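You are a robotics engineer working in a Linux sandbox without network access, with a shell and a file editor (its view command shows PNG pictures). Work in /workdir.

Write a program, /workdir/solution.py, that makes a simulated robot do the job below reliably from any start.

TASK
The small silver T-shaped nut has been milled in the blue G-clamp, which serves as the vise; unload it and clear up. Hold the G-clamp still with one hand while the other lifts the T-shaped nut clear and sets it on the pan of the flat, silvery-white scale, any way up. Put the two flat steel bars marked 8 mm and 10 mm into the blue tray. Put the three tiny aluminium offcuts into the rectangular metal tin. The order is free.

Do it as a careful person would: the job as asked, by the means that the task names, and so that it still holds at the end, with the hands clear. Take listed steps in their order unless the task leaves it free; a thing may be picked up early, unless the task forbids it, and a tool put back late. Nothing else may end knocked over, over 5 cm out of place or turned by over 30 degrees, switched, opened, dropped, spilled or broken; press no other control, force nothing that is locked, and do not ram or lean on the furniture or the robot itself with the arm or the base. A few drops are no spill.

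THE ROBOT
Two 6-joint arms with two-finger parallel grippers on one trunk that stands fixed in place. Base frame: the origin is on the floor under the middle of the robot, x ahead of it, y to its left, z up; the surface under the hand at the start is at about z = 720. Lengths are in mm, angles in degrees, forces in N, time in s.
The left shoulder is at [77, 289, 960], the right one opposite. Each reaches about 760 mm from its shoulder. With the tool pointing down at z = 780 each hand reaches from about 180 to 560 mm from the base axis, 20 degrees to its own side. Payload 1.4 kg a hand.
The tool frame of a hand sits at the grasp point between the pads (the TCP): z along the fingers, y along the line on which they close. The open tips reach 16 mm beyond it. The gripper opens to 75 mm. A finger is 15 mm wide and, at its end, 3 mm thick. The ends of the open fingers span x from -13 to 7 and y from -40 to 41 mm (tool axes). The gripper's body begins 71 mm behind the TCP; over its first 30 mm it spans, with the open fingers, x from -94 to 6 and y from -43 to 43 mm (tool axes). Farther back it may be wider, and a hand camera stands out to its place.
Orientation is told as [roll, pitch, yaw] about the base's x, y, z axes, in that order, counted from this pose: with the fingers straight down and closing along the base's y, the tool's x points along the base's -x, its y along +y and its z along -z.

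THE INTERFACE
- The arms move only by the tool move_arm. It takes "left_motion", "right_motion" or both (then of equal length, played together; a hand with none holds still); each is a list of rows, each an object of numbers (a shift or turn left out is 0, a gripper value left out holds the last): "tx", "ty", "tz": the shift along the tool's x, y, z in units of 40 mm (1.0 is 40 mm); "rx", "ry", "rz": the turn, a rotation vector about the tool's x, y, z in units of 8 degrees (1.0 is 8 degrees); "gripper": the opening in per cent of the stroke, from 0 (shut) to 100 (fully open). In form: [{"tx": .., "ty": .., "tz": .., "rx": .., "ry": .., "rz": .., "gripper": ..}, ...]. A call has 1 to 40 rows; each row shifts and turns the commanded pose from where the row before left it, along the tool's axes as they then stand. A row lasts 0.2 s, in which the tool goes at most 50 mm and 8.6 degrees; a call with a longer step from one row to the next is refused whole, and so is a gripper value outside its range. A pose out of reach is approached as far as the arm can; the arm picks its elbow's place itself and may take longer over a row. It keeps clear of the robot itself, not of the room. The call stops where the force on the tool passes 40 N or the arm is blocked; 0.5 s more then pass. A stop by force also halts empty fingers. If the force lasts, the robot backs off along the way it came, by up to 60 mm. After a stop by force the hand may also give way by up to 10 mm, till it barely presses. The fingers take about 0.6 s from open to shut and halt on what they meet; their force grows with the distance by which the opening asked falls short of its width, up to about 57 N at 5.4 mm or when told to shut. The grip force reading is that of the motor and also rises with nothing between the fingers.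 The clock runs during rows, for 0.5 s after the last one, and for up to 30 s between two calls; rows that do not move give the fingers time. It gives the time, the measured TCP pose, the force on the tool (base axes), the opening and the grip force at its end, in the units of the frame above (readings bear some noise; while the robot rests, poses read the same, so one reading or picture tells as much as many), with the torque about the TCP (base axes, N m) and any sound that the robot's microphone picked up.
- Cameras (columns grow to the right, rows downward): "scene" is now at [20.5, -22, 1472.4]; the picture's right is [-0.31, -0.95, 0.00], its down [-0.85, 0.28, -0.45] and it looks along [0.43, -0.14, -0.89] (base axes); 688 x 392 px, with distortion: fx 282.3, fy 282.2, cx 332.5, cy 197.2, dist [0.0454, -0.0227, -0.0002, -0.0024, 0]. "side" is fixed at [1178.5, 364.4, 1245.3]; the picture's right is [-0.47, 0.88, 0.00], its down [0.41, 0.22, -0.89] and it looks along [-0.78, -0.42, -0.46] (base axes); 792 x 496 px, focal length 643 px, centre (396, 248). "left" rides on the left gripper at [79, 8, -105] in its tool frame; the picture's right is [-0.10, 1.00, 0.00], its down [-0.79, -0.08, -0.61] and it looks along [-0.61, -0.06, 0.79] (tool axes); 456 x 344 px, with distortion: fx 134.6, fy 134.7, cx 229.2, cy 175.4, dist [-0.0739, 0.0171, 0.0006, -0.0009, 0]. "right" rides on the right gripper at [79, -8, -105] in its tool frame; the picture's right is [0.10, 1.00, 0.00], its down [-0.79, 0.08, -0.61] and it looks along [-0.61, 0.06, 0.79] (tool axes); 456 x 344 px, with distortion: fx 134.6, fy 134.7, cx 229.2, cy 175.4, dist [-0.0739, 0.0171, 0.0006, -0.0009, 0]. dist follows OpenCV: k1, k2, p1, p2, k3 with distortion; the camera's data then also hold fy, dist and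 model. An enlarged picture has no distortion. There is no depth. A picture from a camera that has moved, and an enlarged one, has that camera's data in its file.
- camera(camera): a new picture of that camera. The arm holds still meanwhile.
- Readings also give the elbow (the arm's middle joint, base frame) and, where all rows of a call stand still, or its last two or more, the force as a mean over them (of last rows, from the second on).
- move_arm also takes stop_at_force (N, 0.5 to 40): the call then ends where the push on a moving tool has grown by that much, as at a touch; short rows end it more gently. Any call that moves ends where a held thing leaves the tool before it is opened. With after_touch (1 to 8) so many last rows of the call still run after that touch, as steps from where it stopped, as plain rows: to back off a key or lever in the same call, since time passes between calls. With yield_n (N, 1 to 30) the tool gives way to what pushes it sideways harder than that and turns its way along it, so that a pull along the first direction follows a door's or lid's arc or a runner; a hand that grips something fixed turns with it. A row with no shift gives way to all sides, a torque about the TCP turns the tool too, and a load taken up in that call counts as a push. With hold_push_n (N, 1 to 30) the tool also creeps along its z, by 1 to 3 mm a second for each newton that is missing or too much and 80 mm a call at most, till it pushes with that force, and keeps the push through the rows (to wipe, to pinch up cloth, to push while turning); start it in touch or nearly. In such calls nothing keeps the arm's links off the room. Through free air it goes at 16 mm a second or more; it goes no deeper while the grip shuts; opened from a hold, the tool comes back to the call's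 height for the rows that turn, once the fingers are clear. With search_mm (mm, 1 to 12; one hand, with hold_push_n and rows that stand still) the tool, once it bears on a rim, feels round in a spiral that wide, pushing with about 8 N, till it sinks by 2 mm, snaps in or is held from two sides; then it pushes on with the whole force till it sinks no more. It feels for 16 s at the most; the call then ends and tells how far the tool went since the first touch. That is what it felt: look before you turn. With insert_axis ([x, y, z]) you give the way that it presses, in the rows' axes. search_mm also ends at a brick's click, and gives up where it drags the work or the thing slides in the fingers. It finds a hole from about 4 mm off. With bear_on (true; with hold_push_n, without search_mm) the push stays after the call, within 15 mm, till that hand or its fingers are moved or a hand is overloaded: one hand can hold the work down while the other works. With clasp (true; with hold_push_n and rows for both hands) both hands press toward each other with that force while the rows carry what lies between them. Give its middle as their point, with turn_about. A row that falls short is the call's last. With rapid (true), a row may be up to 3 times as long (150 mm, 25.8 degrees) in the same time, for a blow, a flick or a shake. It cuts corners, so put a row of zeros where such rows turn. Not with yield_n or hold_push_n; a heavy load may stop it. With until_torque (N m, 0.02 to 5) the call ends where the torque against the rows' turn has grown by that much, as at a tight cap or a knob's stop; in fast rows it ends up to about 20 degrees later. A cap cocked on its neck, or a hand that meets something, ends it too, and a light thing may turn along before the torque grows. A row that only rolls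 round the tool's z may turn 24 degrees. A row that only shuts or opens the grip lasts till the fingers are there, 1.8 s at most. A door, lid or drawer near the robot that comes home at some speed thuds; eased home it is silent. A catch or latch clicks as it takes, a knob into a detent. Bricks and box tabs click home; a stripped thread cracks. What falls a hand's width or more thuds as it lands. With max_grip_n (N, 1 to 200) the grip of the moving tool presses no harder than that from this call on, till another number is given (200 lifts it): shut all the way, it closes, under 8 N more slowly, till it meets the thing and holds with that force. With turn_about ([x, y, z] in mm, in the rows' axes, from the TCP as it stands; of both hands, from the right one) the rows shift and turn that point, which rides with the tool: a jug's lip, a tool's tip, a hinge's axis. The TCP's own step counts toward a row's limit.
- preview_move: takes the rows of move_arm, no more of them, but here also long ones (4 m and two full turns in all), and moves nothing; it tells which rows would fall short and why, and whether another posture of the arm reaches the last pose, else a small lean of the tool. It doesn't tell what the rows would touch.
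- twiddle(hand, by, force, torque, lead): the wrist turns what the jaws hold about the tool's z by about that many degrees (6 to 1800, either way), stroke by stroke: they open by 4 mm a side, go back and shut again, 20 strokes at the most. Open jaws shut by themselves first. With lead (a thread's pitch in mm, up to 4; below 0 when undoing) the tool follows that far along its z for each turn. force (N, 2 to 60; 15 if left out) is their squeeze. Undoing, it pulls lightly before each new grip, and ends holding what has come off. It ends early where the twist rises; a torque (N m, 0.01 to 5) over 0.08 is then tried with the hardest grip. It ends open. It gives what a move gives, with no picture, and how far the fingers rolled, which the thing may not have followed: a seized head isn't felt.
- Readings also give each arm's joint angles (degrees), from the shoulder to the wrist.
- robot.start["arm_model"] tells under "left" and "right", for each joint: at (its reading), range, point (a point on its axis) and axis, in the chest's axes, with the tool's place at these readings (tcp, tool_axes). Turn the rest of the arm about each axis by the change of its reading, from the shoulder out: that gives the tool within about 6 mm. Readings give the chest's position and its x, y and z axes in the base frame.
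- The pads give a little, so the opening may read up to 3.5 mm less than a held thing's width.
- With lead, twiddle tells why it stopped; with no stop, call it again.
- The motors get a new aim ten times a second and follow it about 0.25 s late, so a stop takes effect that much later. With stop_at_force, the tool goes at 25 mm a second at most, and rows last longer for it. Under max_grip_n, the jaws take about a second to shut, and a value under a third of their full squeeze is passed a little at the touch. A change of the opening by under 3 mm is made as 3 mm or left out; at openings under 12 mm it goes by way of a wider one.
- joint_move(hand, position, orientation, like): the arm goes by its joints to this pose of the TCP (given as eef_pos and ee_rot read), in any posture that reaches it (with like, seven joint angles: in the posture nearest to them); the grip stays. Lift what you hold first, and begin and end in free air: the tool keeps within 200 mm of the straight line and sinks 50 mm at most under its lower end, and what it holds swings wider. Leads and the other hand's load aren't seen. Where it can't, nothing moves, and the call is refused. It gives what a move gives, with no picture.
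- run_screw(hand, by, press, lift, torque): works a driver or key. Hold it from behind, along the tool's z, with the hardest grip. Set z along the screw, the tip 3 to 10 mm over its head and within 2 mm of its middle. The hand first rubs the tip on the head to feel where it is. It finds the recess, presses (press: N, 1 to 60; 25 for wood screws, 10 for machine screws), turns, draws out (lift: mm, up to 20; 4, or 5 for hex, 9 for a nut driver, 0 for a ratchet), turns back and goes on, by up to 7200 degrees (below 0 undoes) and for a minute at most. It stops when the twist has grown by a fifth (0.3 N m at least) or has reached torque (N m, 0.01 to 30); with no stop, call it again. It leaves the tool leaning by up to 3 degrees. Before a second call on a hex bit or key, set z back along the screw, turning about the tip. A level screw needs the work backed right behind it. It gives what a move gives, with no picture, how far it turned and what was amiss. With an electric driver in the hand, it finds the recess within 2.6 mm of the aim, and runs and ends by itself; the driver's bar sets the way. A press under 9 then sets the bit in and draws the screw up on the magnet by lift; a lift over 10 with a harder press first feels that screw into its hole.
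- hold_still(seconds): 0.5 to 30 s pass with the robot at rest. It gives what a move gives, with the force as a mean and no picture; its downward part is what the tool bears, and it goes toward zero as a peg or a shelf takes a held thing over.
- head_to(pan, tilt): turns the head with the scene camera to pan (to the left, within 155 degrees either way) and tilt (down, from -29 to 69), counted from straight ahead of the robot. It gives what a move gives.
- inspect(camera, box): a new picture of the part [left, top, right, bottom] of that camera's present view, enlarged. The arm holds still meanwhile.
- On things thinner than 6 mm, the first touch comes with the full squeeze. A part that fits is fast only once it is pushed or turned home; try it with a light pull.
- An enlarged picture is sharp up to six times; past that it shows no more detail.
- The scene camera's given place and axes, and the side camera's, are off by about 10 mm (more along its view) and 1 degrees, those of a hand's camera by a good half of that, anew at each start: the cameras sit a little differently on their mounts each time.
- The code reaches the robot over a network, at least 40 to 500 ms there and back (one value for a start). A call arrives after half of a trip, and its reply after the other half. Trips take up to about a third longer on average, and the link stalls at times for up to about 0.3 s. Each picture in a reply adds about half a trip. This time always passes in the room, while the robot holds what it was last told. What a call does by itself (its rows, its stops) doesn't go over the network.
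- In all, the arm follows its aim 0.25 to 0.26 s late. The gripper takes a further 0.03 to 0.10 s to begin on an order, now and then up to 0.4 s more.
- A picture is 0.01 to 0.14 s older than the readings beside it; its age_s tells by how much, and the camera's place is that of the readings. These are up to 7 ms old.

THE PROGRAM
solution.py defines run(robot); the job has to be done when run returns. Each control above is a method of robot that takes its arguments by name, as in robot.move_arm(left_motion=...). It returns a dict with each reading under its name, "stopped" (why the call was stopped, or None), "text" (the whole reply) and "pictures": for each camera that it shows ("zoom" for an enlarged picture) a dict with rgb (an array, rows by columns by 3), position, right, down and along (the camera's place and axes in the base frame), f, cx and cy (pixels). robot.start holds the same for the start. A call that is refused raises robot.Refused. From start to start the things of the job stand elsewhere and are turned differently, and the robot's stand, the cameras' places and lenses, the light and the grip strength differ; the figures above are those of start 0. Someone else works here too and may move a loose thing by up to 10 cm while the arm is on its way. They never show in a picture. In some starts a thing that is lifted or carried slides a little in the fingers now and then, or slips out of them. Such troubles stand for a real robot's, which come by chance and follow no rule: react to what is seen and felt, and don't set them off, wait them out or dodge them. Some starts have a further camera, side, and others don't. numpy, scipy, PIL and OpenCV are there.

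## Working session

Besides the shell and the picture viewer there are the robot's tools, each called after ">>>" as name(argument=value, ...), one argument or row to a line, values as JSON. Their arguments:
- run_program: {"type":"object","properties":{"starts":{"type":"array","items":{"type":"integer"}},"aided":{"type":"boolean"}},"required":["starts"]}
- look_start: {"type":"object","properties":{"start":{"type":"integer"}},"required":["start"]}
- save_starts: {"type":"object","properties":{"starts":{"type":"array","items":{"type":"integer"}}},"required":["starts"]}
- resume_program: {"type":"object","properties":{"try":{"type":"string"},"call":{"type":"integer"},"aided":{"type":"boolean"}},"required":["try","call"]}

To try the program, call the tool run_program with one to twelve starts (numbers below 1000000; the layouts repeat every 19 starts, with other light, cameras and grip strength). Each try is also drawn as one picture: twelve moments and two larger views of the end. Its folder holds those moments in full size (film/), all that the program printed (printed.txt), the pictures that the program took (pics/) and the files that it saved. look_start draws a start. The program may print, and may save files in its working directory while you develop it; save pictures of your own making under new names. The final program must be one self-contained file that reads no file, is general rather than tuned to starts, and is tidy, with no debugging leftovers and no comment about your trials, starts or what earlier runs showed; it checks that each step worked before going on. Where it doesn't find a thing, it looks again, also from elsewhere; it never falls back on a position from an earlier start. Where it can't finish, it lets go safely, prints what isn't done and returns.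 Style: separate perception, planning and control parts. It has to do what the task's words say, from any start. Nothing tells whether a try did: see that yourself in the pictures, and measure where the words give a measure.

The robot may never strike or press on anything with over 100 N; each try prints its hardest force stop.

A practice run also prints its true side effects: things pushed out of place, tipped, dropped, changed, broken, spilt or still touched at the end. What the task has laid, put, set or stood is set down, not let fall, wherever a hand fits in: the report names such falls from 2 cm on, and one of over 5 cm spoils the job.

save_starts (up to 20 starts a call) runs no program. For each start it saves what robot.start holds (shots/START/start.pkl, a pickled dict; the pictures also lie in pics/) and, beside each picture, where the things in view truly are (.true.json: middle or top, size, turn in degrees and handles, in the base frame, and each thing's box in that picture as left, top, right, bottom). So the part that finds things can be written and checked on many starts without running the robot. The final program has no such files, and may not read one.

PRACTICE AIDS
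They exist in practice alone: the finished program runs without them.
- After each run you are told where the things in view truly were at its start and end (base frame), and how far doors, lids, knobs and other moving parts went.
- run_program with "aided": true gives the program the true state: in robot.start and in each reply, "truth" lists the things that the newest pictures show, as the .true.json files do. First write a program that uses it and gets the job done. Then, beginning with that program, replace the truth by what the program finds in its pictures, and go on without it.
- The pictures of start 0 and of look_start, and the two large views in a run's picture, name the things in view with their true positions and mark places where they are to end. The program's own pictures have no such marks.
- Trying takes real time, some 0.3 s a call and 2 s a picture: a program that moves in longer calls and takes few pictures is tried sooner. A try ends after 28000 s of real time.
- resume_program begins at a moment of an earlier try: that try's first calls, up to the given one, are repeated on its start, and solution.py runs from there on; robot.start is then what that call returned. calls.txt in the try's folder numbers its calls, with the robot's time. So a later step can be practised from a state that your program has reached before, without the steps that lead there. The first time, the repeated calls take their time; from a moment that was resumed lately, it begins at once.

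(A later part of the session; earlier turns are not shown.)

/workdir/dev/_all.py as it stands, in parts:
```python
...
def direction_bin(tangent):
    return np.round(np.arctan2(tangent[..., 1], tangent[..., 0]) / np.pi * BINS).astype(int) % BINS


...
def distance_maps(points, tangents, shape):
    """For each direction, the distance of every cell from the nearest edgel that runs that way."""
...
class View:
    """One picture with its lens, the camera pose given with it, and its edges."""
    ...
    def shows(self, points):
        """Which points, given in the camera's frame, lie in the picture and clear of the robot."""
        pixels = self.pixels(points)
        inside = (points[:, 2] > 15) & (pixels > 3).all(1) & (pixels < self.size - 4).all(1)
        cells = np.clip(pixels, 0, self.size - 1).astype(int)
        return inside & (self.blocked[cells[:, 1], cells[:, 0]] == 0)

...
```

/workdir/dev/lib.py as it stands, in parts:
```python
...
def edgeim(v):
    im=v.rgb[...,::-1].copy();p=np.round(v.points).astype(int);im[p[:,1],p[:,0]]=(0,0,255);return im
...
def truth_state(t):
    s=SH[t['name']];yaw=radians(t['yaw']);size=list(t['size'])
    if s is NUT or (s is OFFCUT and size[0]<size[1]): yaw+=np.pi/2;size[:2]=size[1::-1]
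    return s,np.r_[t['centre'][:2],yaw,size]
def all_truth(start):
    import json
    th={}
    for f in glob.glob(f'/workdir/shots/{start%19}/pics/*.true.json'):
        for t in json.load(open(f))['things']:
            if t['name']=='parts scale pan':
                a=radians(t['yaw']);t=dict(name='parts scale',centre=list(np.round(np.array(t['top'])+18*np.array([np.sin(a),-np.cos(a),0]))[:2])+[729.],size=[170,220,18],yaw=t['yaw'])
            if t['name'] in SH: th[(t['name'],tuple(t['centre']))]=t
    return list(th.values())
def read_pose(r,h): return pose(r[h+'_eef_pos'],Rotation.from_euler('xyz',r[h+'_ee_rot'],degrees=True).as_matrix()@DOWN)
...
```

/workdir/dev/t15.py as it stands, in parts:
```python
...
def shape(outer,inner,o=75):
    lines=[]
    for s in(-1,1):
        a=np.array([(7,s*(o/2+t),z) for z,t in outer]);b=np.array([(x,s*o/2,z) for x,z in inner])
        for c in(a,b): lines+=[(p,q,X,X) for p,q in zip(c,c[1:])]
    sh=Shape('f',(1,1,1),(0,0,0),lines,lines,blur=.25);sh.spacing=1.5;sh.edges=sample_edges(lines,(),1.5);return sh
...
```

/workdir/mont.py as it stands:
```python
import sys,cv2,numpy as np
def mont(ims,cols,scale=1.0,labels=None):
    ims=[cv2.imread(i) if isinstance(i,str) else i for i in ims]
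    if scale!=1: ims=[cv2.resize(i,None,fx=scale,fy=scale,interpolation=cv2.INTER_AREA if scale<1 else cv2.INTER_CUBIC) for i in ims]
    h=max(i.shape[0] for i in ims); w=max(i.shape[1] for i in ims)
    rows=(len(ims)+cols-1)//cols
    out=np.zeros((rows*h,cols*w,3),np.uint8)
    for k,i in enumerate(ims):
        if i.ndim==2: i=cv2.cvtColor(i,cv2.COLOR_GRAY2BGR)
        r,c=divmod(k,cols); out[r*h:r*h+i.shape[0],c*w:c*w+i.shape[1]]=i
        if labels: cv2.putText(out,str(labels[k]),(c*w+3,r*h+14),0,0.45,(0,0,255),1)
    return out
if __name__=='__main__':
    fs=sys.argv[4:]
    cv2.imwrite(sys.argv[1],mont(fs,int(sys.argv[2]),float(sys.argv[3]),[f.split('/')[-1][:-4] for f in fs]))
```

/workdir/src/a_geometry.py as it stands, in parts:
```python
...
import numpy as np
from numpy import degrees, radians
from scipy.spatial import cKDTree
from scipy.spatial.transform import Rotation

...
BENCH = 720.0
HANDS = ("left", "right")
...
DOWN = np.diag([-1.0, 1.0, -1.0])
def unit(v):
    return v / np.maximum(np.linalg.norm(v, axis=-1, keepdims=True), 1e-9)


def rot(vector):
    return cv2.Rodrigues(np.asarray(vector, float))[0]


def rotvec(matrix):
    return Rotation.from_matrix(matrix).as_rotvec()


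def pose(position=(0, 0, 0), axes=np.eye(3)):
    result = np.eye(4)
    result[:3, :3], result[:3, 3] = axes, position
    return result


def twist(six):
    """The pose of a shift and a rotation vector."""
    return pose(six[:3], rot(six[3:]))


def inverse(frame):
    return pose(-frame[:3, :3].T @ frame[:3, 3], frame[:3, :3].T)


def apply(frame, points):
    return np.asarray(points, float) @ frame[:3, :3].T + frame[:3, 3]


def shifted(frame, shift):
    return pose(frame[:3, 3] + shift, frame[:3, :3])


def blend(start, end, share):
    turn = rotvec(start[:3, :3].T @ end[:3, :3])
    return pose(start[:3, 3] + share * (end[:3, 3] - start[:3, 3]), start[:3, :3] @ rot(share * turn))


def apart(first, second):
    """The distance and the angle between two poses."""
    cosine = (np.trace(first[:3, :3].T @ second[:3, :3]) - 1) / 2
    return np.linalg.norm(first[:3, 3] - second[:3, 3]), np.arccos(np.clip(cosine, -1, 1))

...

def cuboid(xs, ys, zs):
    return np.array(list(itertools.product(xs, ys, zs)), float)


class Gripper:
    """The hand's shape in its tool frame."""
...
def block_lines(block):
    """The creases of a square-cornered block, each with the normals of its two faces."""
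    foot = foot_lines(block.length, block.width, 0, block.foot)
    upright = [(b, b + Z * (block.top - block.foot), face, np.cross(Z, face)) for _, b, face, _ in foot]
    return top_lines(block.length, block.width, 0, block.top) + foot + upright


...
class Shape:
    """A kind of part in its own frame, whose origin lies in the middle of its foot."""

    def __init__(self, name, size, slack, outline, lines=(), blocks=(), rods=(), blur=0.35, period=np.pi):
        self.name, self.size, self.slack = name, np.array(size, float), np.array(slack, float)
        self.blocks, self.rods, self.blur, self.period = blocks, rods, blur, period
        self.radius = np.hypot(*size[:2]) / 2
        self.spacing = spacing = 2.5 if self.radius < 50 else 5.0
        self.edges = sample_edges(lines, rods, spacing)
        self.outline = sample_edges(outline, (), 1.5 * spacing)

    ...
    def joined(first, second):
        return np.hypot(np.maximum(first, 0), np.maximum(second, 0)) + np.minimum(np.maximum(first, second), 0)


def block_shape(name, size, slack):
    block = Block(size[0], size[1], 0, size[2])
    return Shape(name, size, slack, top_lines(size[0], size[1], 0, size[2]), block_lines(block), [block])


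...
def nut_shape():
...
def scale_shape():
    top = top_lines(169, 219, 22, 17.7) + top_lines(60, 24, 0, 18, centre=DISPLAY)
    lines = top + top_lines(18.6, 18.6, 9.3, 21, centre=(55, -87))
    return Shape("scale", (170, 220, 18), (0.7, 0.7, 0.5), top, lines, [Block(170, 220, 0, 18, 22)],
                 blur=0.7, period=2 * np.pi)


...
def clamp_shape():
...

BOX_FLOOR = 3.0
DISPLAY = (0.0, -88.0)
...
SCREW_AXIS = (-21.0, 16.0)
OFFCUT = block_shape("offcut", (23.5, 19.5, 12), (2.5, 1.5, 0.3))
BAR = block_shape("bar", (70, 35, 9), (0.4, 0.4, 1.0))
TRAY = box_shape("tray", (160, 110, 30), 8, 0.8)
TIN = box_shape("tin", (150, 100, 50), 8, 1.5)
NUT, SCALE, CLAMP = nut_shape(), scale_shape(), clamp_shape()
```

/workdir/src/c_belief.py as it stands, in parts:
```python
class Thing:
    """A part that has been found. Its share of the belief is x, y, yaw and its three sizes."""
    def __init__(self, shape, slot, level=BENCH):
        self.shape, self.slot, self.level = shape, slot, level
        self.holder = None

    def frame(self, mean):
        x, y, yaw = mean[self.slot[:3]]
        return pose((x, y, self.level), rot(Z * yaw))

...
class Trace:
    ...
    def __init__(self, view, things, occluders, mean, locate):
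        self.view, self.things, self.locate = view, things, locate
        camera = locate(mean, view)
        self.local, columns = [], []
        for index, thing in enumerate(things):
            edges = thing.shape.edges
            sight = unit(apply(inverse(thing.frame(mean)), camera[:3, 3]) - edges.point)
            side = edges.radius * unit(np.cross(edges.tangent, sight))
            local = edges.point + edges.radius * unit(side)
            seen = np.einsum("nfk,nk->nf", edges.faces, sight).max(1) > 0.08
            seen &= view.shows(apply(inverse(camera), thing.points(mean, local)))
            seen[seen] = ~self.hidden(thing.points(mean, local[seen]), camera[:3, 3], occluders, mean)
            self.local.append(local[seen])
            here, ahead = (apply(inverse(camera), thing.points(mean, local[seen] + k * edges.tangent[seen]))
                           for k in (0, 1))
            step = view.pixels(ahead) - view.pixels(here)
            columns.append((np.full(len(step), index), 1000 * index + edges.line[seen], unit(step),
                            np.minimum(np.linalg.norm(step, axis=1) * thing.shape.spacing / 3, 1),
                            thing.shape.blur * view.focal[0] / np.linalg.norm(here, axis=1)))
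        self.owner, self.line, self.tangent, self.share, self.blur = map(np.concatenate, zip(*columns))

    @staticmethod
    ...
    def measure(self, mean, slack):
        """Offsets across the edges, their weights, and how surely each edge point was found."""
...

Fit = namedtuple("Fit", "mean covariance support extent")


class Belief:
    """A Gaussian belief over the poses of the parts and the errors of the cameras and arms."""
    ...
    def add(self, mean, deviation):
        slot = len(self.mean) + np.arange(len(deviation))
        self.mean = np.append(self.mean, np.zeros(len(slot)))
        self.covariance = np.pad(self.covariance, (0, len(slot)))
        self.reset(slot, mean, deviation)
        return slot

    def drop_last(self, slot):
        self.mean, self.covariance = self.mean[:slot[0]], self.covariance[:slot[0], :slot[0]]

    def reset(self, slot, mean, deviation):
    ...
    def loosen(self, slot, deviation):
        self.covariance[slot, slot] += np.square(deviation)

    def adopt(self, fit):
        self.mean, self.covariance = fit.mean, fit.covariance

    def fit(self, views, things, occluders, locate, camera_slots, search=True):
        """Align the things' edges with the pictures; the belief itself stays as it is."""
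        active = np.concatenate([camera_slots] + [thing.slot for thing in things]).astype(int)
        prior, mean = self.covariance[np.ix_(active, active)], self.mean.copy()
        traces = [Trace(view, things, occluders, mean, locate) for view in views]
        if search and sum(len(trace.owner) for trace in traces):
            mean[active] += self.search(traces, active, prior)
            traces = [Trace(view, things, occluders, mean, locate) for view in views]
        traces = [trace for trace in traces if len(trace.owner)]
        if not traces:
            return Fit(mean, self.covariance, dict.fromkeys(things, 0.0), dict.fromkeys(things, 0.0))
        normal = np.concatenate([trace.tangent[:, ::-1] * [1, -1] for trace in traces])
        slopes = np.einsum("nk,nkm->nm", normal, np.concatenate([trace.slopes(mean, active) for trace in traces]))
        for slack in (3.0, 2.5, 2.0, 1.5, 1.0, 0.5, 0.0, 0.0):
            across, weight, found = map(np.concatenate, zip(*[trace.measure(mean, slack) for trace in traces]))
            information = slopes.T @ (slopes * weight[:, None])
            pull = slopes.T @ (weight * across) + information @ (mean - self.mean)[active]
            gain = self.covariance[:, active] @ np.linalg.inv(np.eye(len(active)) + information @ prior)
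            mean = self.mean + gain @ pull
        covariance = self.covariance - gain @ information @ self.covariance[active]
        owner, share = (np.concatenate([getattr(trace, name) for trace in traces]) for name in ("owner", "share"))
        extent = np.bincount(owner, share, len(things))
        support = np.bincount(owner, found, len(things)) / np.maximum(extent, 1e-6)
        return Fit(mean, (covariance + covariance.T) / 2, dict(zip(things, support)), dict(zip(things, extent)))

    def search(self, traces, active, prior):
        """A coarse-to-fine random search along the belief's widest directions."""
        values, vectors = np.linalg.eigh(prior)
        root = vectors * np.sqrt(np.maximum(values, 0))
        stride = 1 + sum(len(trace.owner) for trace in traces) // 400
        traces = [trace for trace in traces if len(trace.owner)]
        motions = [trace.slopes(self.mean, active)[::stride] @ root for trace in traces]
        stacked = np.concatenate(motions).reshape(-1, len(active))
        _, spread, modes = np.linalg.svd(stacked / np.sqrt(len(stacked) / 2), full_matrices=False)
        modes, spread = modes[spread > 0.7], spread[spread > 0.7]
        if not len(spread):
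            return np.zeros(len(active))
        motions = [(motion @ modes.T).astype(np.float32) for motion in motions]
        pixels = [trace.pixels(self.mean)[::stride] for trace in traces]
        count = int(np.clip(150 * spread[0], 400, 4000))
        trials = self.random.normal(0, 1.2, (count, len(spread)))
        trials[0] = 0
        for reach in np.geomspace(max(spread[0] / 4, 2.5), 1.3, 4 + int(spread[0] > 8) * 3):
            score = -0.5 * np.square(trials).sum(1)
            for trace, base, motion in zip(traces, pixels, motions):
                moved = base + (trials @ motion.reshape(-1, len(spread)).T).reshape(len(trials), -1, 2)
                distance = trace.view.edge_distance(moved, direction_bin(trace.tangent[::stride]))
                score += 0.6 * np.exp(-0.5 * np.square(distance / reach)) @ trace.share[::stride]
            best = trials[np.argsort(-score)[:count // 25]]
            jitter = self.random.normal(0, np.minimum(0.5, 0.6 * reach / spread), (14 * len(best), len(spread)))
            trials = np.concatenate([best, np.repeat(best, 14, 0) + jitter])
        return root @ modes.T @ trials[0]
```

View /workdir/v/a.png

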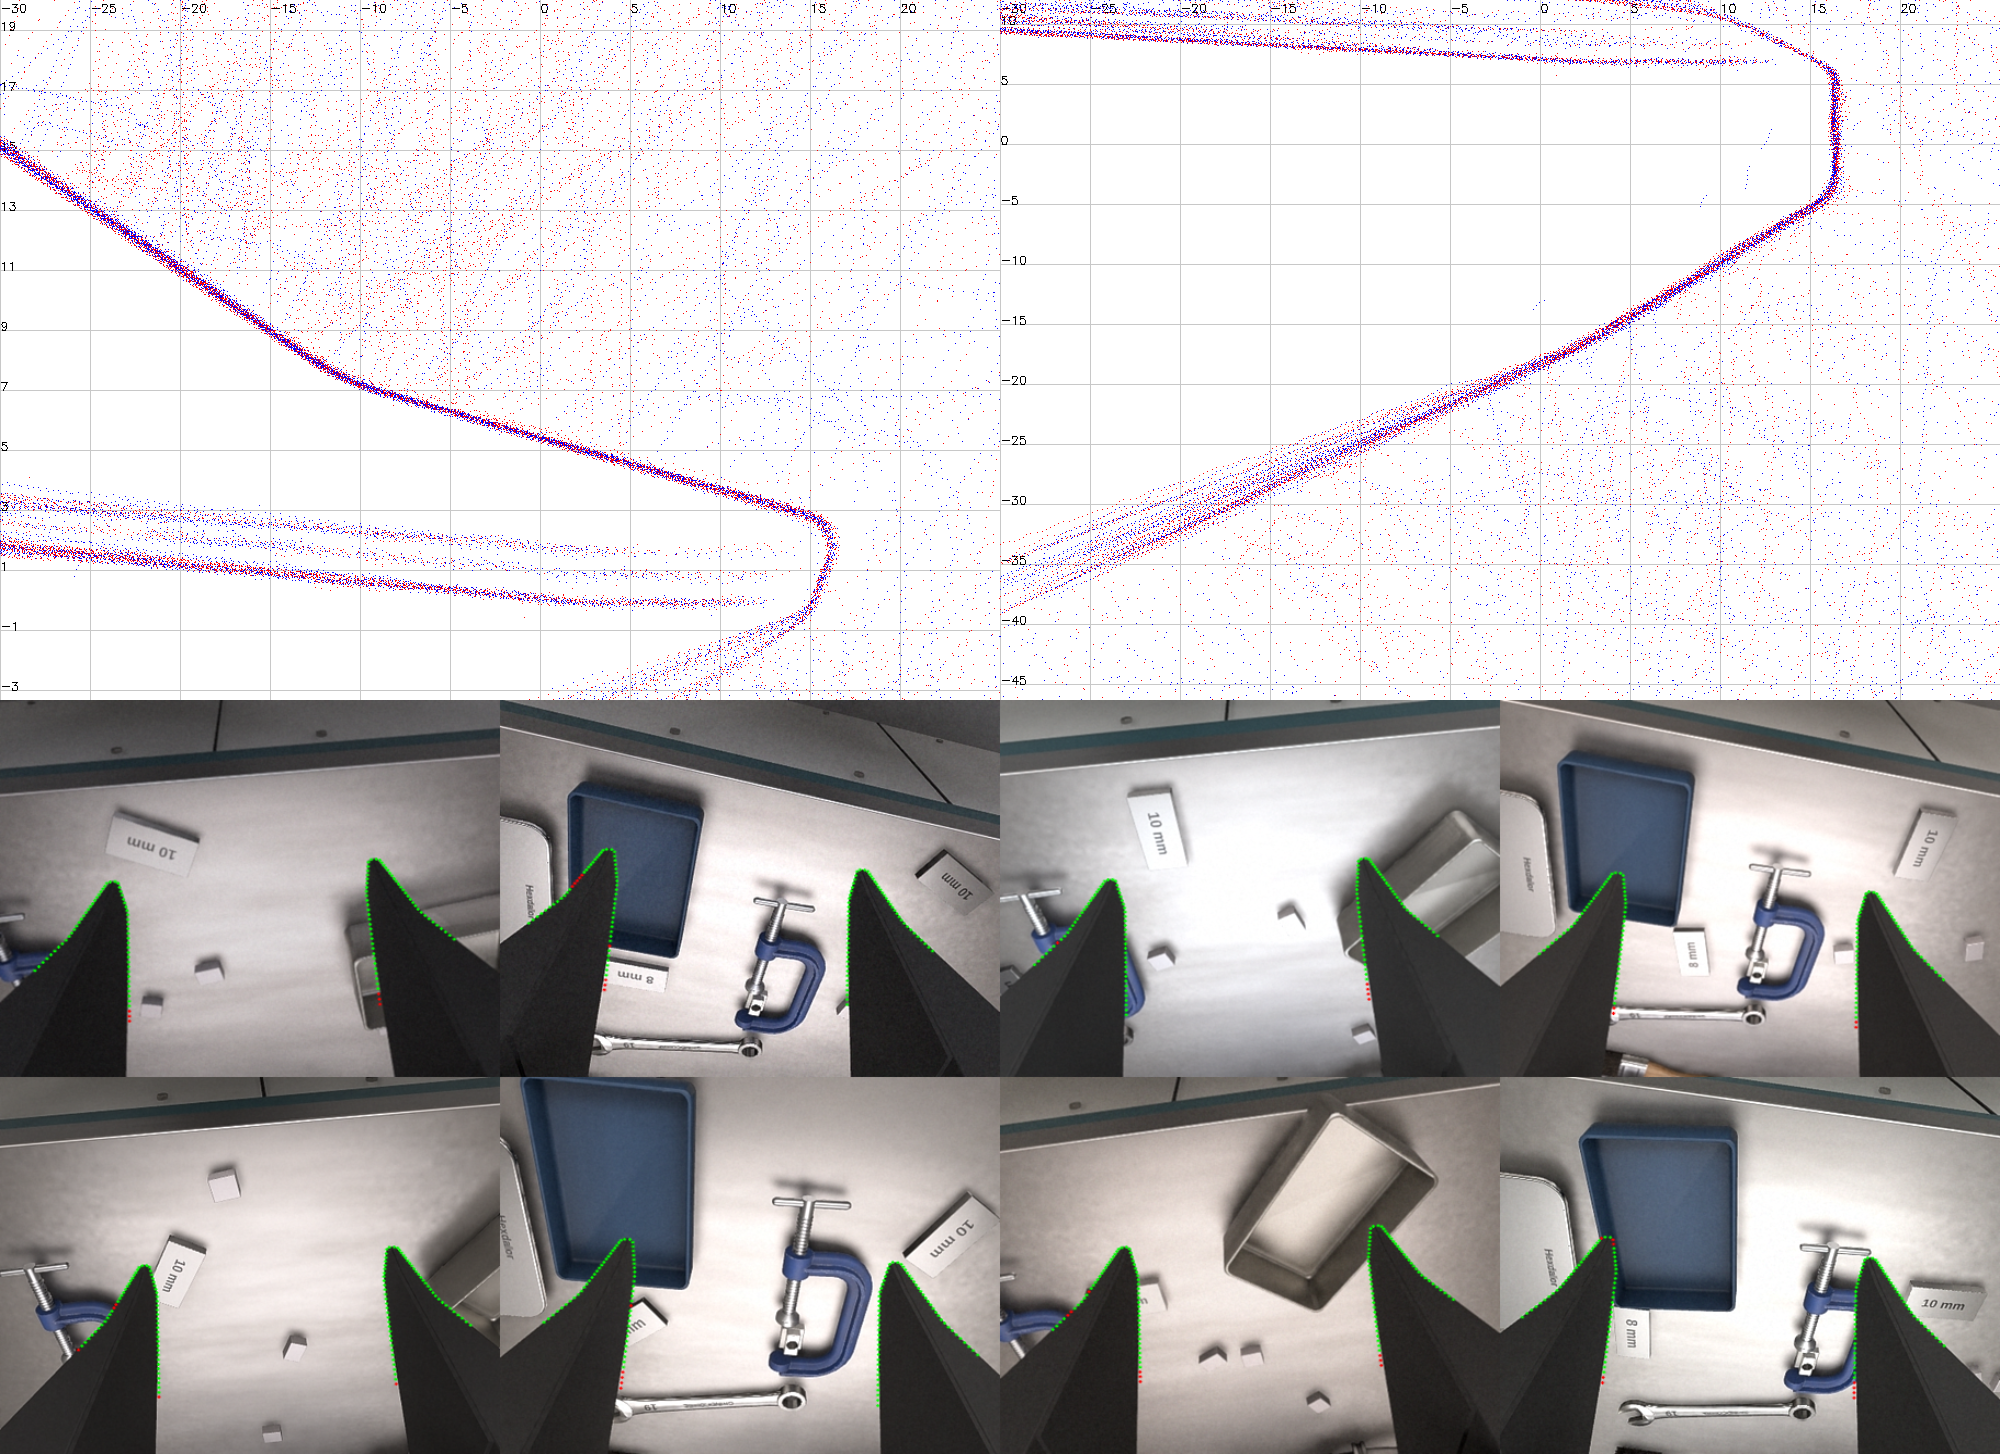

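```bash
cd /workdir; python3 - <<'E'
s=open('src/a_geometry.py').read()
a=s.index('def rot(vector)');b=s.index('def cuboid(')
s=s[:a]+'''def rot(vector):
    vector = np.asarray(vector, float)
    return Rotation.from_rotvec(vector.reshape(-1, 3)).as_matrix().reshape(*vector.shape, 3)


def about(axis, angle):
    return rot(np.multiply.outer(angle, axis))


def rotvec(matrix):
    return Rotation.from_matrix(matrix).as_rotvec()


def vectors(*parts):
    return np.stack(np.broadcast_arrays(*parts), -1)


def pose(position=(0, 0, 0), axes=np.eye(3)):
    result = np.zeros(np.broadcast_shapes(np.shape(position)[:-1], axes.shape[:-2]) + (4, 4))
    result[..., :3, :3], result[..., :3, 3], result[..., 3, 3] = axes, position, 1
    return result


def twist(six):
    """The pose of a shift and a rotation vector."""
    return pose(six[:3], rot(six[3:]))


def apply(frame, points):
    """A point or a list of points, taken from one frame (or from each of many) to the base."""
    origin = frame[..., None, :3, 3] if np.ndim(points) > 1 else frame[..., :3, 3]
    return np.asarray(points, float) @ frame[..., :3, :3].swapaxes(-1, -2) + origin


def raised(frame, height):
    return pose(frame[..., :3, 3] + np.multiply.outer(height, Z), frame[..., :3, :3])


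def blend(start, end, share):
    step = np.multiply.outer(share, end[:3, 3] - start[:3, 3])
    return pose(start[:3, 3] + step, start[:3, :3] @ about(rotvec(start[:3, :3].T @ end[:3, :3]), share))


def apart(first, second):
    """The distance and the angle between two poses."""
    cosine = (np.trace(first[:3, :3].T @ second[:3, :3]) - 1) / 2
    return np.linalg.norm(first[:3, 3] - second[:3, 3]), np.arccos(np.clip(cosine, -1, 1))


def wrap(angle):
    return (angle + np.pi) % (2 * np.pi) - np.pi


def attitude(heading, lean=0.0, roll=0.0):
    """Tool axes: the fingers slant towards the heading by lean and to its left by roll."""
    return about(Z, heading) @ about(X, roll) @ about(-Y, lean) @ DOWN


class Kinematics:
    """One arm. Its joints are azimuth, shoulder, elbow, wrist pitch, wrist yaw and roll."""

    OFFSETS = np.array([[0, 0, 0], [20, 0, 0], [0, 0, 264], [-60, 0, 245], [0, 0, 74], [0, 0, 0]], float)
    AXES = np.array([Z, Y, Y, Y, -X, Z])
    TCP = np.array([44.0, 0.0, 166.3])
    LOW = radians([-140, -85, 22, -85, -80, -114])
    HIGH = radians([140, 114, 170, 85, 80, 114])

    def __init__(self, chest, hand):
        self.side = 1 if hand == "left" else -1
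        self.root = np.add(chest, [60, 300 * self.side, 0])

    def links(self, joints):
        """The pose of each link at its joint, and of the tool."""
        steps = pose(self.OFFSETS, rot(np.asarray(joints)[..., None] * self.AXES))
        frames = [pose(self.root)]
        for index in range(6):
            frames.append(frames[-1] @ steps[..., index, :, :])
        return frames[1:] + [frames[-1] @ pose(self.TCP)]

    def forward(self, joints):
        return self.links(joints)[-1]

    def solve(self, tool):
        """The joint angles for a tool pose, and by how far the stretched arm falls short of it."""
        x, y, z = np.moveaxis(apply(tool, -self.TCP) - self.root, -1, 0)
        azimuth = np.arctan2(y, x)
        local = about(-Z, azimuth) @ tool[..., :3, :3]
        pitch = np.arctan2(local[..., 0, 2], local[..., 2, 2])
        out = np.hypot(x, y) - self.OFFSETS[1, 0] - self.OFFSETS[4, 2] * np.sin(pitch)
        up = z - self.OFFSETS[4, 2] * np.cos(pitch)
        upper, fore, span = self.OFFSETS[2, 2], np.linalg.norm(self.OFFSETS[3]), np.hypot(out, up)
        bend = np.arccos(np.clip((span ** 2 - upper ** 2 - fore ** 2) / (2 * upper * fore), -1, 1))
        shoulder = np.arctan2(out, up) - np.arctan2(fore * np.sin(bend), upper + fore * np.cos(bend))
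        elbow = bend + np.arctan2(-self.OFFSETS[3, 0], self.OFFSETS[3, 2])
        yaw, roll = np.arcsin(np.clip(local[..., 1, 2], -1, 1)), np.arctan2(local[..., 1, 0], local[..., 1, 1])
        return vectors(azimuth, shoulder, elbow, wrap(pitch - shoulder - elbow), yaw, roll), span - upper - fore

    def margin(self, tool):
        """How far the joints stay from their limits at a pose; below zero where it is out of reach."""
        joints, short = self.solve(tool)
        return np.minimum(joints - self.LOW, self.HIGH - joints).min(-1) - np.maximum(short, 0) / 100


'''+s[b:]
s=s.replace("from numpy import degrees, radians\n","from numpy import degrees, radians\nfrom numpy.linalg import inv as inverse\n")
s=s.replace('''BOX_FLOOR = 3.0''','''def fingertips_shape():
    """The outline of the open fingers' ends as the hand's camera sees it."""
    lines, half = [], Gripper.STROKE / 2
    for side in (-1, 1):
        outer = [(7, side * (half + thick), z) for z, thick in [(-22, 11.8), (-10.5, 7.1), (16, 2.7)]]
        chain = np.array(outer + [(x, side * half, z) for x, z in [(7, 16), (-4.5, 16), (-18.5, 0)]])
        lines += [(a, b, X, X) for a, b in zip(chain, chain[1:])]
    return Shape("fingertips", (1, 1, 1), (0, 0, 0), lines, lines, blur=0.25)


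BOX_FLOOR = 3.0''')
s=s.replace("NUT, SCALE, CLAMP = nut_shape(), scale_shape(), clamp_shape()","NUT, SCALE, CLAMP, FINGERTIPS = nut_shape(), scale_shape(), clamp_shape(), fingertips_shape()")
open('src/a_geometry.py','w').write(s)
s=open('src/c_belief.py').read()
s=s.replace("rot(Z * yaw)","about(Z, yaw)").replace("        self.holder = None\n","").replace("np.linalg.inv(","inverse(")
s=s.replace('''    def drop_last(self, slot):
        self.mean, self.covariance = self.mean[:slot[0]], self.covariance[:slot[0], :slot[0]]
''','''    def truncate(self, size):
        self.mean, self.covariance = self.mean[:size], self.covariance[:size, :size]

    def fade(self, slot, kept, deviation):
        """Let part of what is known of a wandering error lapse."""
        self.mean[slot] *= kept
        self.covariance[slot] *= kept
        self.covariance[:, slot] *= kept
        self.loosen(slot, np.sqrt(1 - kept ** 2) * deviation)
''')
s=s.replace("values, vectors = np.linalg.eigh(prior)\n        root = vectors *","values, axes = np.linalg.eigh(prior)\n        root = axes *")
open('src/c_belief.py','w').write(s)
E
cat > src/d_world.py <<'E'


class ArmModel:
    """Where a hand and its camera truly are, given the pose that the motors read."""

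    WANDER = np.array([1.1, 1.1, 1.1, 0.004, 0.004, 0.003])

    def __init__(self, belief, kinematics, mount):
        self.belief, self.kinematics, self.mount = belief, kinematics, mount
        self.offsets = belief.add(0, radians([0.5, 0.6, 0.5, 3.3, 1.4, 3.1]))
        self.sag = belief.add(0, radians([0.5, 0.5, 1.0, 0.5]))
        self.stand = belief.add(0, [13, 2, 4, 0.01, 0.01, 0.001])
        self.lens = belief.add(0, [3, 3, 8, 0.007, 0.007, 0.007])
        self.wander = belief.add(0, self.WANDER)
        self.slots = np.concatenate([self.offsets, self.sag, self.stand, self.lens, self.wander])
        self.last_seen = pose()

    def tool(self, reading, mean=None):
        mean = self.belief.mean if mean is None else mean
        joints = self.kinematics.solve(reading)[0]
        _, shoulder, elbow, wrist, yaw, _ = np.moveaxis(joints, -1, 0)
        pitch = shoulder + elbow + wrist
        load = vectors(np.sin(shoulder), np.sin(shoulder + elbow), np.sin(pitch), np.tanh(3 * yaw))
        bent = joints + mean[self.offsets]
        bent[..., 1:5] += load * mean[self.sag]
        root, wander = pose(self.kinematics.root), mean[self.wander]
        plain, true = self.kinematics.forward(np.stack([joints, bent]))
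        true = root @ twist(mean[self.stand]) @ inverse(root) @ true @ inverse(plain) @ reading
        return pose(true[..., :3, 3] + wander[:3], rot(wander[3:]) @ true[..., :3, :3])

    def reading(self, tool, rounds=3):
        """What the motors must read for the hand to be at a pose."""
        reading = tool
        for _ in range(rounds):
            reading = tool @ inverse(self.tool(reading)) @ reading
        return reading

    def eye(self, mean=None):
        """The camera's pose in the tool frame."""
        return self.mount @ twist((self.belief.mean if mean is None else mean)[self.lens])

    def camera(self, mean, view):
        return self.tool(view.given @ inverse(self.mount), mean) @ self.eye(mean)

    def arrive(self, view):
        """Take note that the arm has moved on since its last picture."""
        distance, angle = apart(self.last_seen, view.given)
        self.belief.fade(self.wander, 0.9 * np.exp(-distance / 200 - angle), self.WANDER)
        self.last_seen = view.given


def cast(view, camera, pixels, height):
    """Where the rays through pixels meet a level plane."""
    rays = view.rays(pixels) @ camera[:3, :3].T
    return (camera[:3, 3] + rays * ((height - camera[2, 3]) / np.minimum(rays[:, 2:], -1e-3)))[:, :2]


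def match_outline(shape, sights, level, region, count):
    """The poses (x, y, yaw) within a region at which a part's top outline best meets the edges seen."""
    cell = np.clip(shape.radius / 25, 1.0, 2.5)
    rim = int(shape.radius / cell) + 2
    low = np.asarray(region[0]) - rim * cell
    columns, rows = ((np.asarray(region[1]) - region[0]) / cell).astype(int) + 1
    height, points, tangents = level + shape.outline.point[:, 2].mean(), [], []
    for view, camera in sights:
        free = view.blocked[tuple(np.round(view.points[:, ::-1]).astype(int).T)] == 0
        here, ahead = (cast(view, camera, (view.points + k * view.tangents)[free], height) for k in (0, 1))
        points.append((here - low) / cell)
        tangents.append(unit(ahead - here))
    maps = distance_maps(np.concatenate(points), np.concatenate(tangents), (rows + 2 * rim, columns + 2 * rim))
    near = np.exp(-0.5 * np.square(maps / 1.4))
    near = np.round(100 * (near - near.mean(0))).astype(np.int16)
    best, best_yaw = np.zeros((rows, columns), np.int16), np.zeros((rows, columns), np.float32)
    for yaw in np.arange(0, shape.period, 2 * cell / shape.radius):
        turn = about(Z, yaw)
        cells = np.round((shape.outline.point @ turn.T)[:, :2] / cell).astype(int) + rim
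        score = np.zeros_like(best)
        for (u, v), direction in zip(cells, direction_bin(shape.outline.tangent @ turn.T)):
            score += near[direction, v:v + rows, u:u + columns]
        best_yaw[score > best] = yaw
        np.maximum(best, score, out=best)
    matches = []
    while len(matches) < count and best.max() > 22 * len(shape.outline.point):
        v, u = np.unravel_index(best.argmax(), best.shape)
        matches.append(np.array([region[0][0] + u * cell, region[0][1] + v * cell, best_yaw[v, u]]))
        cv2.circle(best, (int(u), int(v)), int(0.45 * shape.size[1] / cell), 0, -1)
    return matches


class World:
    """What is known of the bench: the parts on it and the errors of the cameras and arms."""

    REGION = np.array([[130.0, -780.0], [860.0, 780.0]])

    def __init__(self, arms):
        self.belief = Belief()
        self.head = self.belief.add(0, [5, 5, 18, 0.013, 0.013, 0.013])
        self.models = {hand: ArmModel(self.belief, arm.kinematics, arm.mount) for hand, arm in arms.items()}
        self.lasting = len(self.belief.mean)
        self.things = []

    def locate(self, mean, view):
        if view.camera == "scene":
            return view.given @ twist(mean[self.head])
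        return self.models[view.camera].camera(mean, view)

    def sights(self, views):
        return [(view, self.locate(self.belief.mean, view)) for view in views]

    def frame(self, thing):
        return thing.frame(self.belief.mean)

    def all(self, shape):
        return [thing for thing in self.things if thing.shape is shape]

    def new_thing(self, shape, place, level, spread=(2.5, 2.5, 0.05)):
        return Thing(shape, self.belief.add(np.append(place, shape.size), np.append(spread, shape.slack)), level)

    def showing(self, views, thing):
        points = thing.points(self.belief.mean, thing.shape.outline.point)
        return [view for view, camera in self.sights(views) if view.shows(apply(inverse(camera), points)).any()]

    def fit(self, views, things, search=True):
        camera = views[0].camera
        slots = self.head if camera == "scene" else self.models[camera].slots
        occluders = self.things + [thing for thing in things if thing not in self.things]
        return self.belief.fit(views, things, occluders, self.locate, slots, search)

    def calibrate_mount(self, view):
        """Find a hand's camera relative to its open fingertips."""
        model, size = self.models[view.camera], len(self.belief.mean)
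        tips = self.new_thing(FINGERTIPS, np.zeros(3), 0, np.zeros(3))
        fit = self.belief.fit([view], [tips], [], lambda mean, _: model.eye(mean), model.lens)
        if fit.support[tips] > 0.75:
            self.belief.adopt(fit)
        self.belief.truncate(size)
        return fit.support[tips] > 0.75
E
python3 - <<'E'
s=open('/workdir/dev/lib.py').read()
s+='''
class Stub:
    def __init__(s,st,h):
        s.kinematics=Kinematics(st['chest position'],h);s.mount=inverse(read_pose(st,h))@View(st['pictures'][h],h).given
def stub_world(st): return World({h:Stub(st,h) for h in HANDS})
'''
open('/workdir/dev/lib.py','w').write(s)
E
cat > dev/t16.py <<'E'
from lib import *
for d in sys.argv[1:]:
    L=load(d);st=L[0][2];W=stub_world(st);n0=int(d.split('start')[1])
    print(d,[W.calibrate_mount(View(L[1+i][2]['pictures']['zoom'],h)) for i,h in enumerate(HANDS)])
    vs=[View(r['pictures']['zoom'],'scene') for n,k,r in L[1:] if n=='inspect' and k.get('camera')=='scene']
    tr=[truth_state(t) for t in all_truth(n0)]
    for sh,cnt,want in((SCALE,3,1),(TRAY,3,1),(CLAMP,3,1),(TIN,4,1),(BAR,6,2),(NUT,5,1),(OFFCUT,9,3)):
        t0=time.time();ms=match_outline(sh,W.sights(vs),BENCH,W.REGION,cnt);t1=time.time()-t0;out=[];good=[]
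        for m in ms:
            size=len(W.belief.mean);t=W.new_thing(sh,m,BENCH);sv=W.showing(vs,t)
            dist=min([(np.linalg.norm(x[:2]-m[:2]),s.name) for s,x in tr]);true=min(np.linalg.norm(x[:2]-m[:2]) for s,x in tr if s is sh)<30
            if sv:
                f=W.fit(sv,[t]);out.append('%s%.2f/%d'%('*' if true else dist[1][:2] if dist[0]<100 else '',f.support[t],f.extent[t]))
                if true and sh.radius>50 and not W.all(sh): W.belief.adopt(f);W.things.append(t);continue
            W.belief.truncate(size)
        print('  %-7s %.1fs %.1fs'%(sh.name,t1,time.time()-t0-t1),' '.join(out))
    print('  head',W.belief.mean[W.head])
E
python3 dev/t16.py 008_start19 008_start22 008_start28 008_start31
```

```text
008_start19 [np.True_, np.True_]
  scale   1.1s 0.9s sc0.96/246 tr0.45/198 ti0.43/294
  tray    0.3s 0.3s *0.94/173 ti0.73/235 sc0.45/243
  clamp   0.5s 0.3s *0.93/366 ti0.41/395 sc0.46/299
  tin     0.3s 0.2s *0.90/225 tr0.60/153 tr0.54/144 ti0.42/193
  bar     0.5s 0.2s *0.82/177 *0.83/131 0.41/136 0.41/136 0.41/135 0.41/135
  nut     0.8s 0.2s *0.91/90 tr0.13/81 tr0.29/93 tr0.30/78 tr0.14/86
  offcut  0.5s 0.2s *0.93/53 nu0.81/46 *0.98/47 sc0.44/63 sc0.51/89 sc0.50/107 tr0.55/63 ti0.45/124 0.68/55
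  head [ -4.88   0.08 -24.21  -0.    -0.    -0.  ]
008_start22 [np.True_, np.True_]
  scale   0.9s 0.5s *0.99/260 ti0.43/216 nu0.40/201
  tray    0.3s 0.1s *0.96/175 ti0.65/172 sc0.49/137
  clamp   0.5s 0.2s *0.92/262 tr0.33/262 ti0.30/273
  tin     0.3s 0.2s *0.92/156 tr0.71/154 sc0.48/124 0.35/141
  bar     0.4s 0.2s *0.93/124 0.41/136 0.41/135 0.41/136 0.41/135 0.41/137
  nut     0.7s 0.1s *0.91/116 0.38/108 0.49/84 0.47/88 nu0.39/59
  offcut  0.4s 0.1s *0.97/59 *0.98/57 nu0.86/58 *0.90/48 sc0.00/0 sc0.00/0 sc0.00/0 0.59/59 sc0.00/0
  head [-1.04 -0.15  3.82 -0.    0.   -0.01]
008_start28 [np.True_, np.True_]
  scale   0.9s 0.6s *0.97/185 tr0.37/180 ti0.42/203
  tray    0.3s 0.1s *0.94/145 ti0.74/152 ba0.45/147
  clamp   0.5s 0.2s *0.93/212 0.29/229 0.27/223
  tin     0.2s 0.2s tr0.64/135 *0.53/137 0.45/131 0.38/146
  bar     0.4s 0.2s *0.81/134 *0.96/136 of0.80/131 0.41/137 0.41/137 0.41/138
  nut     0.8s 0.1s *0.96/97 sc0.49/44 nu0.43/65 cl0.42/65 sc0.36/46
  offcut  0.5s 0.2s *0.98/50 *0.96/49 0.00/0 nu0.81/48 sc0.00/0 cl0.64/41 0.62/57 0.56/62 *0.96/50
  head [-1.64 -3.39 18.21 -0.    0.01  0.  ]
008_start31 [np.True_, np.True_]
  scale   1.0s 0.4s *0.99/295 tr0.40/387 0.32/228
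  tray    0.3s 0.2s *0.96/277 ti0.66/97 ba0.39/226
  clamp   0.5s 0.3s *0.89/409 tr0.38/220 tr0.39/552
  tin     0.3s 0.2s tr0.74/291 *1.00/87 0.58/146 0.25/205
  bar     0.4s 0.2s *0.96/116 *0.75/98 0.78/154 0.91/94 0.96/35 0.44/124
  nut     0.7s 0.1s *0.83/111 0.53/171 ti0.38/81 tr0.32/96 0.55/103
  offcut  0.4s 0.1s *0.96/58 *0.94/113 *0.92/121 0.00/0 sc0.00/0 0.73/93 0.80/100 0.00/0 0.82/96
  head [ 0.45 -6.83  8.7  -0.   -0.    0.01]
```

```bash
cd /workdir; python3 - <<'E'
s=open('src/c_belief.py').read()
s=s.replace("""                            thing.shape.blur * view.focal[0] / np.linalg.norm(here, axis=1)))
        self.owner, self.line, self.tangent, self.share, self.blur = map(np.concatenate, zip(*columns))
""","""                            thing.shape.blur * view.focal[0] / np.linalg.norm(here, axis=1),
                            np.abs(edges.tangent[seen]).argmax(1)))
        self.owner, self.line, self.tangent, self.share, self.blur, self.axis = map(np.concatenate, zip(*columns))
""")
s=s.replace('''

Fit = namedtuple''','''
    def unexplained(self, mean):
        """Which of the view's edgels lie off all model edges."""
        if not len(self.owner):
            return np.ones(len(self.view.points), bool)
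        pixels = self.pixels(mean)
        distance, index = cKDTree(pixels).query(self.view.points, 3)
        index = np.minimum(index, len(pixels) - 1)
        across = np.abs(((self.view.points[:, None] - pixels[index]) * self.tangent[index, ::-1] * [1, -1]).sum(-1))
        return ~((across < 2 + 3 * self.blur[index]) & (distance < 3 + 6 * self.blur[index])).any(1)


Fit = namedtuple''')
open('src/c_belief.py','w').write(s)
s=open('src/d_world.py').read()
s+='''
    def likeness(self, views, thing, mean):
        """How well the pictures bear a part out: its edges are there, both ways, and no others cross it."""
        near = [other for other in self.things if other is not thing and self.gap(thing, other, mean) < 40]
        found, shown, stray, length = np.zeros(3), np.zeros(3), 0, 0
        for view in views:
            trace = Trace(view, [thing] + near, self.things + [thing], mean, self.locate)
            own = trace.owner == 0
            if not own.any():
                continue
            found += np.bincount(trace.axis[own], trace.measure(mean, 0)[2][own], 3)
            shown += np.bincount(trace.axis[own], trace.share[own], 3)
            length += (trace.share * trace.blur)[own].sum() / thing.shape.blur * thing.shape.spacing
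            top = thing.level + mean[thing.slot[5]]
            spots = cast(view, self.locate(mean, view), view.points[trace.unexplained(mean)], top)
            depth = thing.distance(mean, np.insert(spots, 2, thing.level - 50, 1), 200)
            stray += np.count_nonzero((depth < 6) & (depth > -thing.shape.blank))
        return found.sum() / max(shown.sum(), 1), (found[:2] / np.maximum(shown[:2], 6)).min(), stray / max(length, 1)

    def gap(self, thing, other, mean):
        """The distance between the footprints of two parts."""
        pairs = ((thing, other), (other, thing))
        return min(b.distance(mean, np.insert(a.points(mean, a.shape.outline.point)[:, :2], 2, b.level - 50, 1), 200).min()
                   for a, b in pairs)
'''
open('src/d_world.py','w').write(s)
s=open('src/a_geometry.py').read()
s=s.replace("blur=0.35, period=np.pi):","blur=0.35, period=np.pi, blank=0):").replace("self.blocks, self.rods, self.blur, self.period = blocks, rods, blur, period","self.blocks, self.rods, self.blur, self.period, self.blank = blocks, rods, blur, period, blank")
s=s.replace("def block_shape(name, size, slack):","def block_shape(name, size, slack, blank):").replace("block_lines(block), [block])","block_lines(block), [block], blank=blank)")
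s=s.replace("(2.5, 1.5, 0.3))","(2.5, 1.5, 0.3), 10)").replace("(0.4, 0.4, 1.0))","(0.4, 0.4, 1.0), 8)")
open('src/a_geometry.py','w').write(s)
s=open('src/c_belief.py').read()
s=s.replace('''        return result


class Trace''','''        return result

    def outside(self, mean, spots):
        """How far points on the bench lie outside the rectangle that the part covers."""
        local = apply(inverse(self.frame(mean)), np.insert(spots[..., :2], 2, 0, -1))
        over = np.abs(local[..., :2]) - mean[self.slot[3:5]] / 2
        return Shape.joined(over[..., 0], over[..., 1])


class Trace''')
open('src/c_belief.py','w').write(s)
s=open('src/d_world.py').read()
s=s.replace("depth = thing.distance(mean, np.insert(spots, 2, thing.level - 50, 1), 200)","depth = thing.outside(mean, spots)")
a=s.index("        pairs = ((thing")
s=s[:a]+"""        return min(b.outside(mean, a.points(mean, a.shape.outline.point)).min()
                   for a, b in ((thing, other), (other, thing)))
"""
open('src/d_world.py','w').write(s)
s=open('dev/lib.py').read()
s=s.replace("""    return list(th.values())""","""    if not any(k[0]=='parts scale' for k in th):
        c=[t for t in th.values() if t['name']=='g clamp'][0];a=radians(c['yaw']);th[1]=dict(name='parts scale',centre=list(np.array(c['centre'])+about(Z,a)@[-40,-350,0]),size=[170,220,18],yaw=c['yaw'])
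    return list(th.values())""")
open('dev/lib.py','w').write(s)
E
cat > dev/t16.py <<'E'
from lib import *
for d in sys.argv[1:]:
    d=d.split('/')[-1];L=load(d);st=L[0][2];W=stub_world(st);n0=int(d.split('start')[1])
    print(d)
    vs=[View(r['pictures']['zoom'],'scene') for n,k,r in L[1:] if n=='inspect' and k.get('camera')=='scene']
    tr=[truth_state(t) for t in all_truth(n0)];line=''
    for sh,cnt,want in((SCALE,2,1),(TRAY,2,1),(CLAMP,2,1),(TIN,4,1),(NUT,4,1),(BAR,8,2),(OFFCUT,14,3)):
        ms=match_outline(sh,W.sights(vs),BENCH,W.REGION,cnt);out=[]
        for m in ms:
            size=len(W.belief.mean);t=W.new_thing(sh,m,BENCH);sv=W.showing(vs,t)
            true=min(np.linalg.norm(x[:2]-m[:2]) for s,x in tr if s is sh)<30
            if sv and all(W.gap(t,o,W.belief.mean)>-6 or (o.shape is CLAMP and sh is NUT) for o in W.things):
                f=W.fit(sv,[t]);a=W.likeness(sv,t,f.mean)
                if true or a[0]>.5: out.append('%s%d/%d/%d'%(('*' if true else '',)+tuple(100*np.array(a))))
                if true: W.belief.adopt(f);W.things.append(t);continue
            W.belief.truncate(size)
        line+=' | %s '%sh.name+' '.join(out)
    print(line)
E
python3 dev/t16.py runs/008_start{19,20,21,22,23,24} > dev/o1.txt & python3 dev/t16.py runs/008_start{25,26,27,28,29,31} > dev/o2.txt; wait; cat dev/o1.txt dev/o2.txt
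```

```text
008_start19
 | scale 96/96/15 | tray *93/84/8 74/64/3 | clamp *93/89/2 | tin *90/75/8 | nut *87/86/3 | bar *81/70/5 *82/78/1 | offcut *92/91/0 *93/88/0 50/57/15 69/55/16 50/50/57 63/75/26 57/45/29 75/62/29 76/62/36
008_start20
 | scale *98/96/24 | tray *95/90/4 68/68/11 | clamp *95/91/1 | tin *96/94/6 | nut *88/87/3 | bar *97/92/29 *93/95/0 | offcut *93/92/2 *96/96/4 *95/91/5 *50/51/16 78/68/59 56/41/43
008_start21
 | scale *99/98/14 | tray *98/97/14 65/63/4 | clamp *94/91/2 | tin *93/92/7 | nut *88/85/5 | bar *89/70/10 *84/75/7 60/28/90 | offcut *98/98/5 *98/100/5 *95/92/0 69/45/36 81/59/34 76/66/40 54/41/48 86/83/36 69/44/50 74/55/34
008_start22
 | scale *98/98/8 | tray *96/88/10 63/63/1 | clamp *92/89/1 | tin *91/88/2 | nut *90/89/5 | bar *93/91/0 | offcut *95/92/0 *96/91/0 *91/88/6 58/70/34 71/63/41 76/0/31
008_start23
 | scale 96/96/17 | tray 93/87/5 81/75/10 | clamp *84/79/1 | tin 73/70/46 *99/99/10 60/58/24 | nut *78/76/4 | bar *89/69/6 94/94/1 58/0/9 | offcut *97/95/3 *93/87/0 *76/70/0 53/57/13 51/52/50 54/47/26 72/66/41 61/29/35 71/58/26
008_start24
 | scale 96/93/46 | tray *93/87/9 68/68/11 | clamp *94/90/1 | tin *91/80/11 | nut *89/89/4 62/59/20 | bar *95/95/19 *81/60/8 68/66/50 55/52/56 | offcut *95/91/6 *84/81/1 *95/91/17 74/76/46 63/44/52 82/62/37 73/54/37 82/75/35 72/70/27 55/33/47
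008_start25
 | scale 88/85/45 | tray 97/96/6 77/72/1 | clamp *93/92/3 | tin *85/81/5 73/66/25 63/29/13 | nut *77/73/2 | bar *82/76/12 63/0/17 | offcut *95/91/0 *98/100/6 53/59/22 *99/100/0 50/55/66 65/59/32 68/50/54
008_start26
 | scale *95/94/18 | tray *83/72/5 69/50/6 | clamp *88/81/2 | tin *89/84/19 | nut *88/86/4 | bar *80/70/3 *79/69/1 65/61/55 58/38/80 88/0/185 | offcut *81/74/0 *87/75/0 *93/94/5 73/62/36 57/41/42 73/50/29 69/59/37 59/66/34
008_start27
 | scale *97/96/23 | tray *96/95/5 71/69/7 | clamp *89/76/1 | tin *98/98/11 | nut *84/79/7 | bar *85/62/9 *93/90/0 59/57/44 | offcut *82/70/0 *95/93/0 *85/74/5 78/66/33 77/33/18 55/29/40 57/37/32 66/51/39
008_start28
 | scale *97/94/30 | tray *94/93/5 76/68/22 | clamp *93/86/2 | tin *47/21/24 | nut *95/91/11 | bar *80/72/15 *96/92/1 78/47/78 | offcut *98/95/4 *96/95/7 56/33/54
008_start29
 | scale *97/95/14 | tray *92/84/5 88/86/16 | clamp *92/89/1 | tin *95/92/27 | nut *86/85/3 | bar *86/80/6 *98/97/2 58/45/89 | offcut *86/89/1 *90/90/5 *81/75/0 69/50/36 59/43/30 87/75/31 59/33/41
008_start31
 | scale *100/100/5 | tray *94/92/6 65/59/30 | clamp *88/84/3 | tin *100/100/16 58/28/6 | nut *81/79/2 53/53/44 | bar *93/82/5 *91/89/0 77/60/190 90/33/40 | offcut *95/95/3 *92/88/2 *92/87/0 72/58/55 80/62/89 82/68/73 80/65/70 61/58/112 64/36/91 65/36/70
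```

```bash
cd /workdir; cat > dev/t17.py <<'E'
from lib import *
ims=[]
for d,P in (('008_start22',(592,-303)),('008_start25',(609,-418)),('008_start31',(689,146)),('008_start26',(544,-285))):
    L=load(d)
    for n,k,r in L[1:]:
        if n=='inspect' and k.get('camera')=='scene':
            v=View(r['pictures']['zoom'],'scene');c=apply(inverse(v.given),[[*P,725]]);u=v.pixels(c)[0].astype(int)
            if (u>70).all() and (u<v.size-70).all():
                ims+= [im[u[1]-70:u[1]+70,u[0]-70:u[0]+70] for im in (v.rgb[...,::-1],edgeim(v))];break
cv2.imwrite('v/a.png',mont(ims,4,3))
E
python3 dev/t17.py
```

```text
(no output)
```

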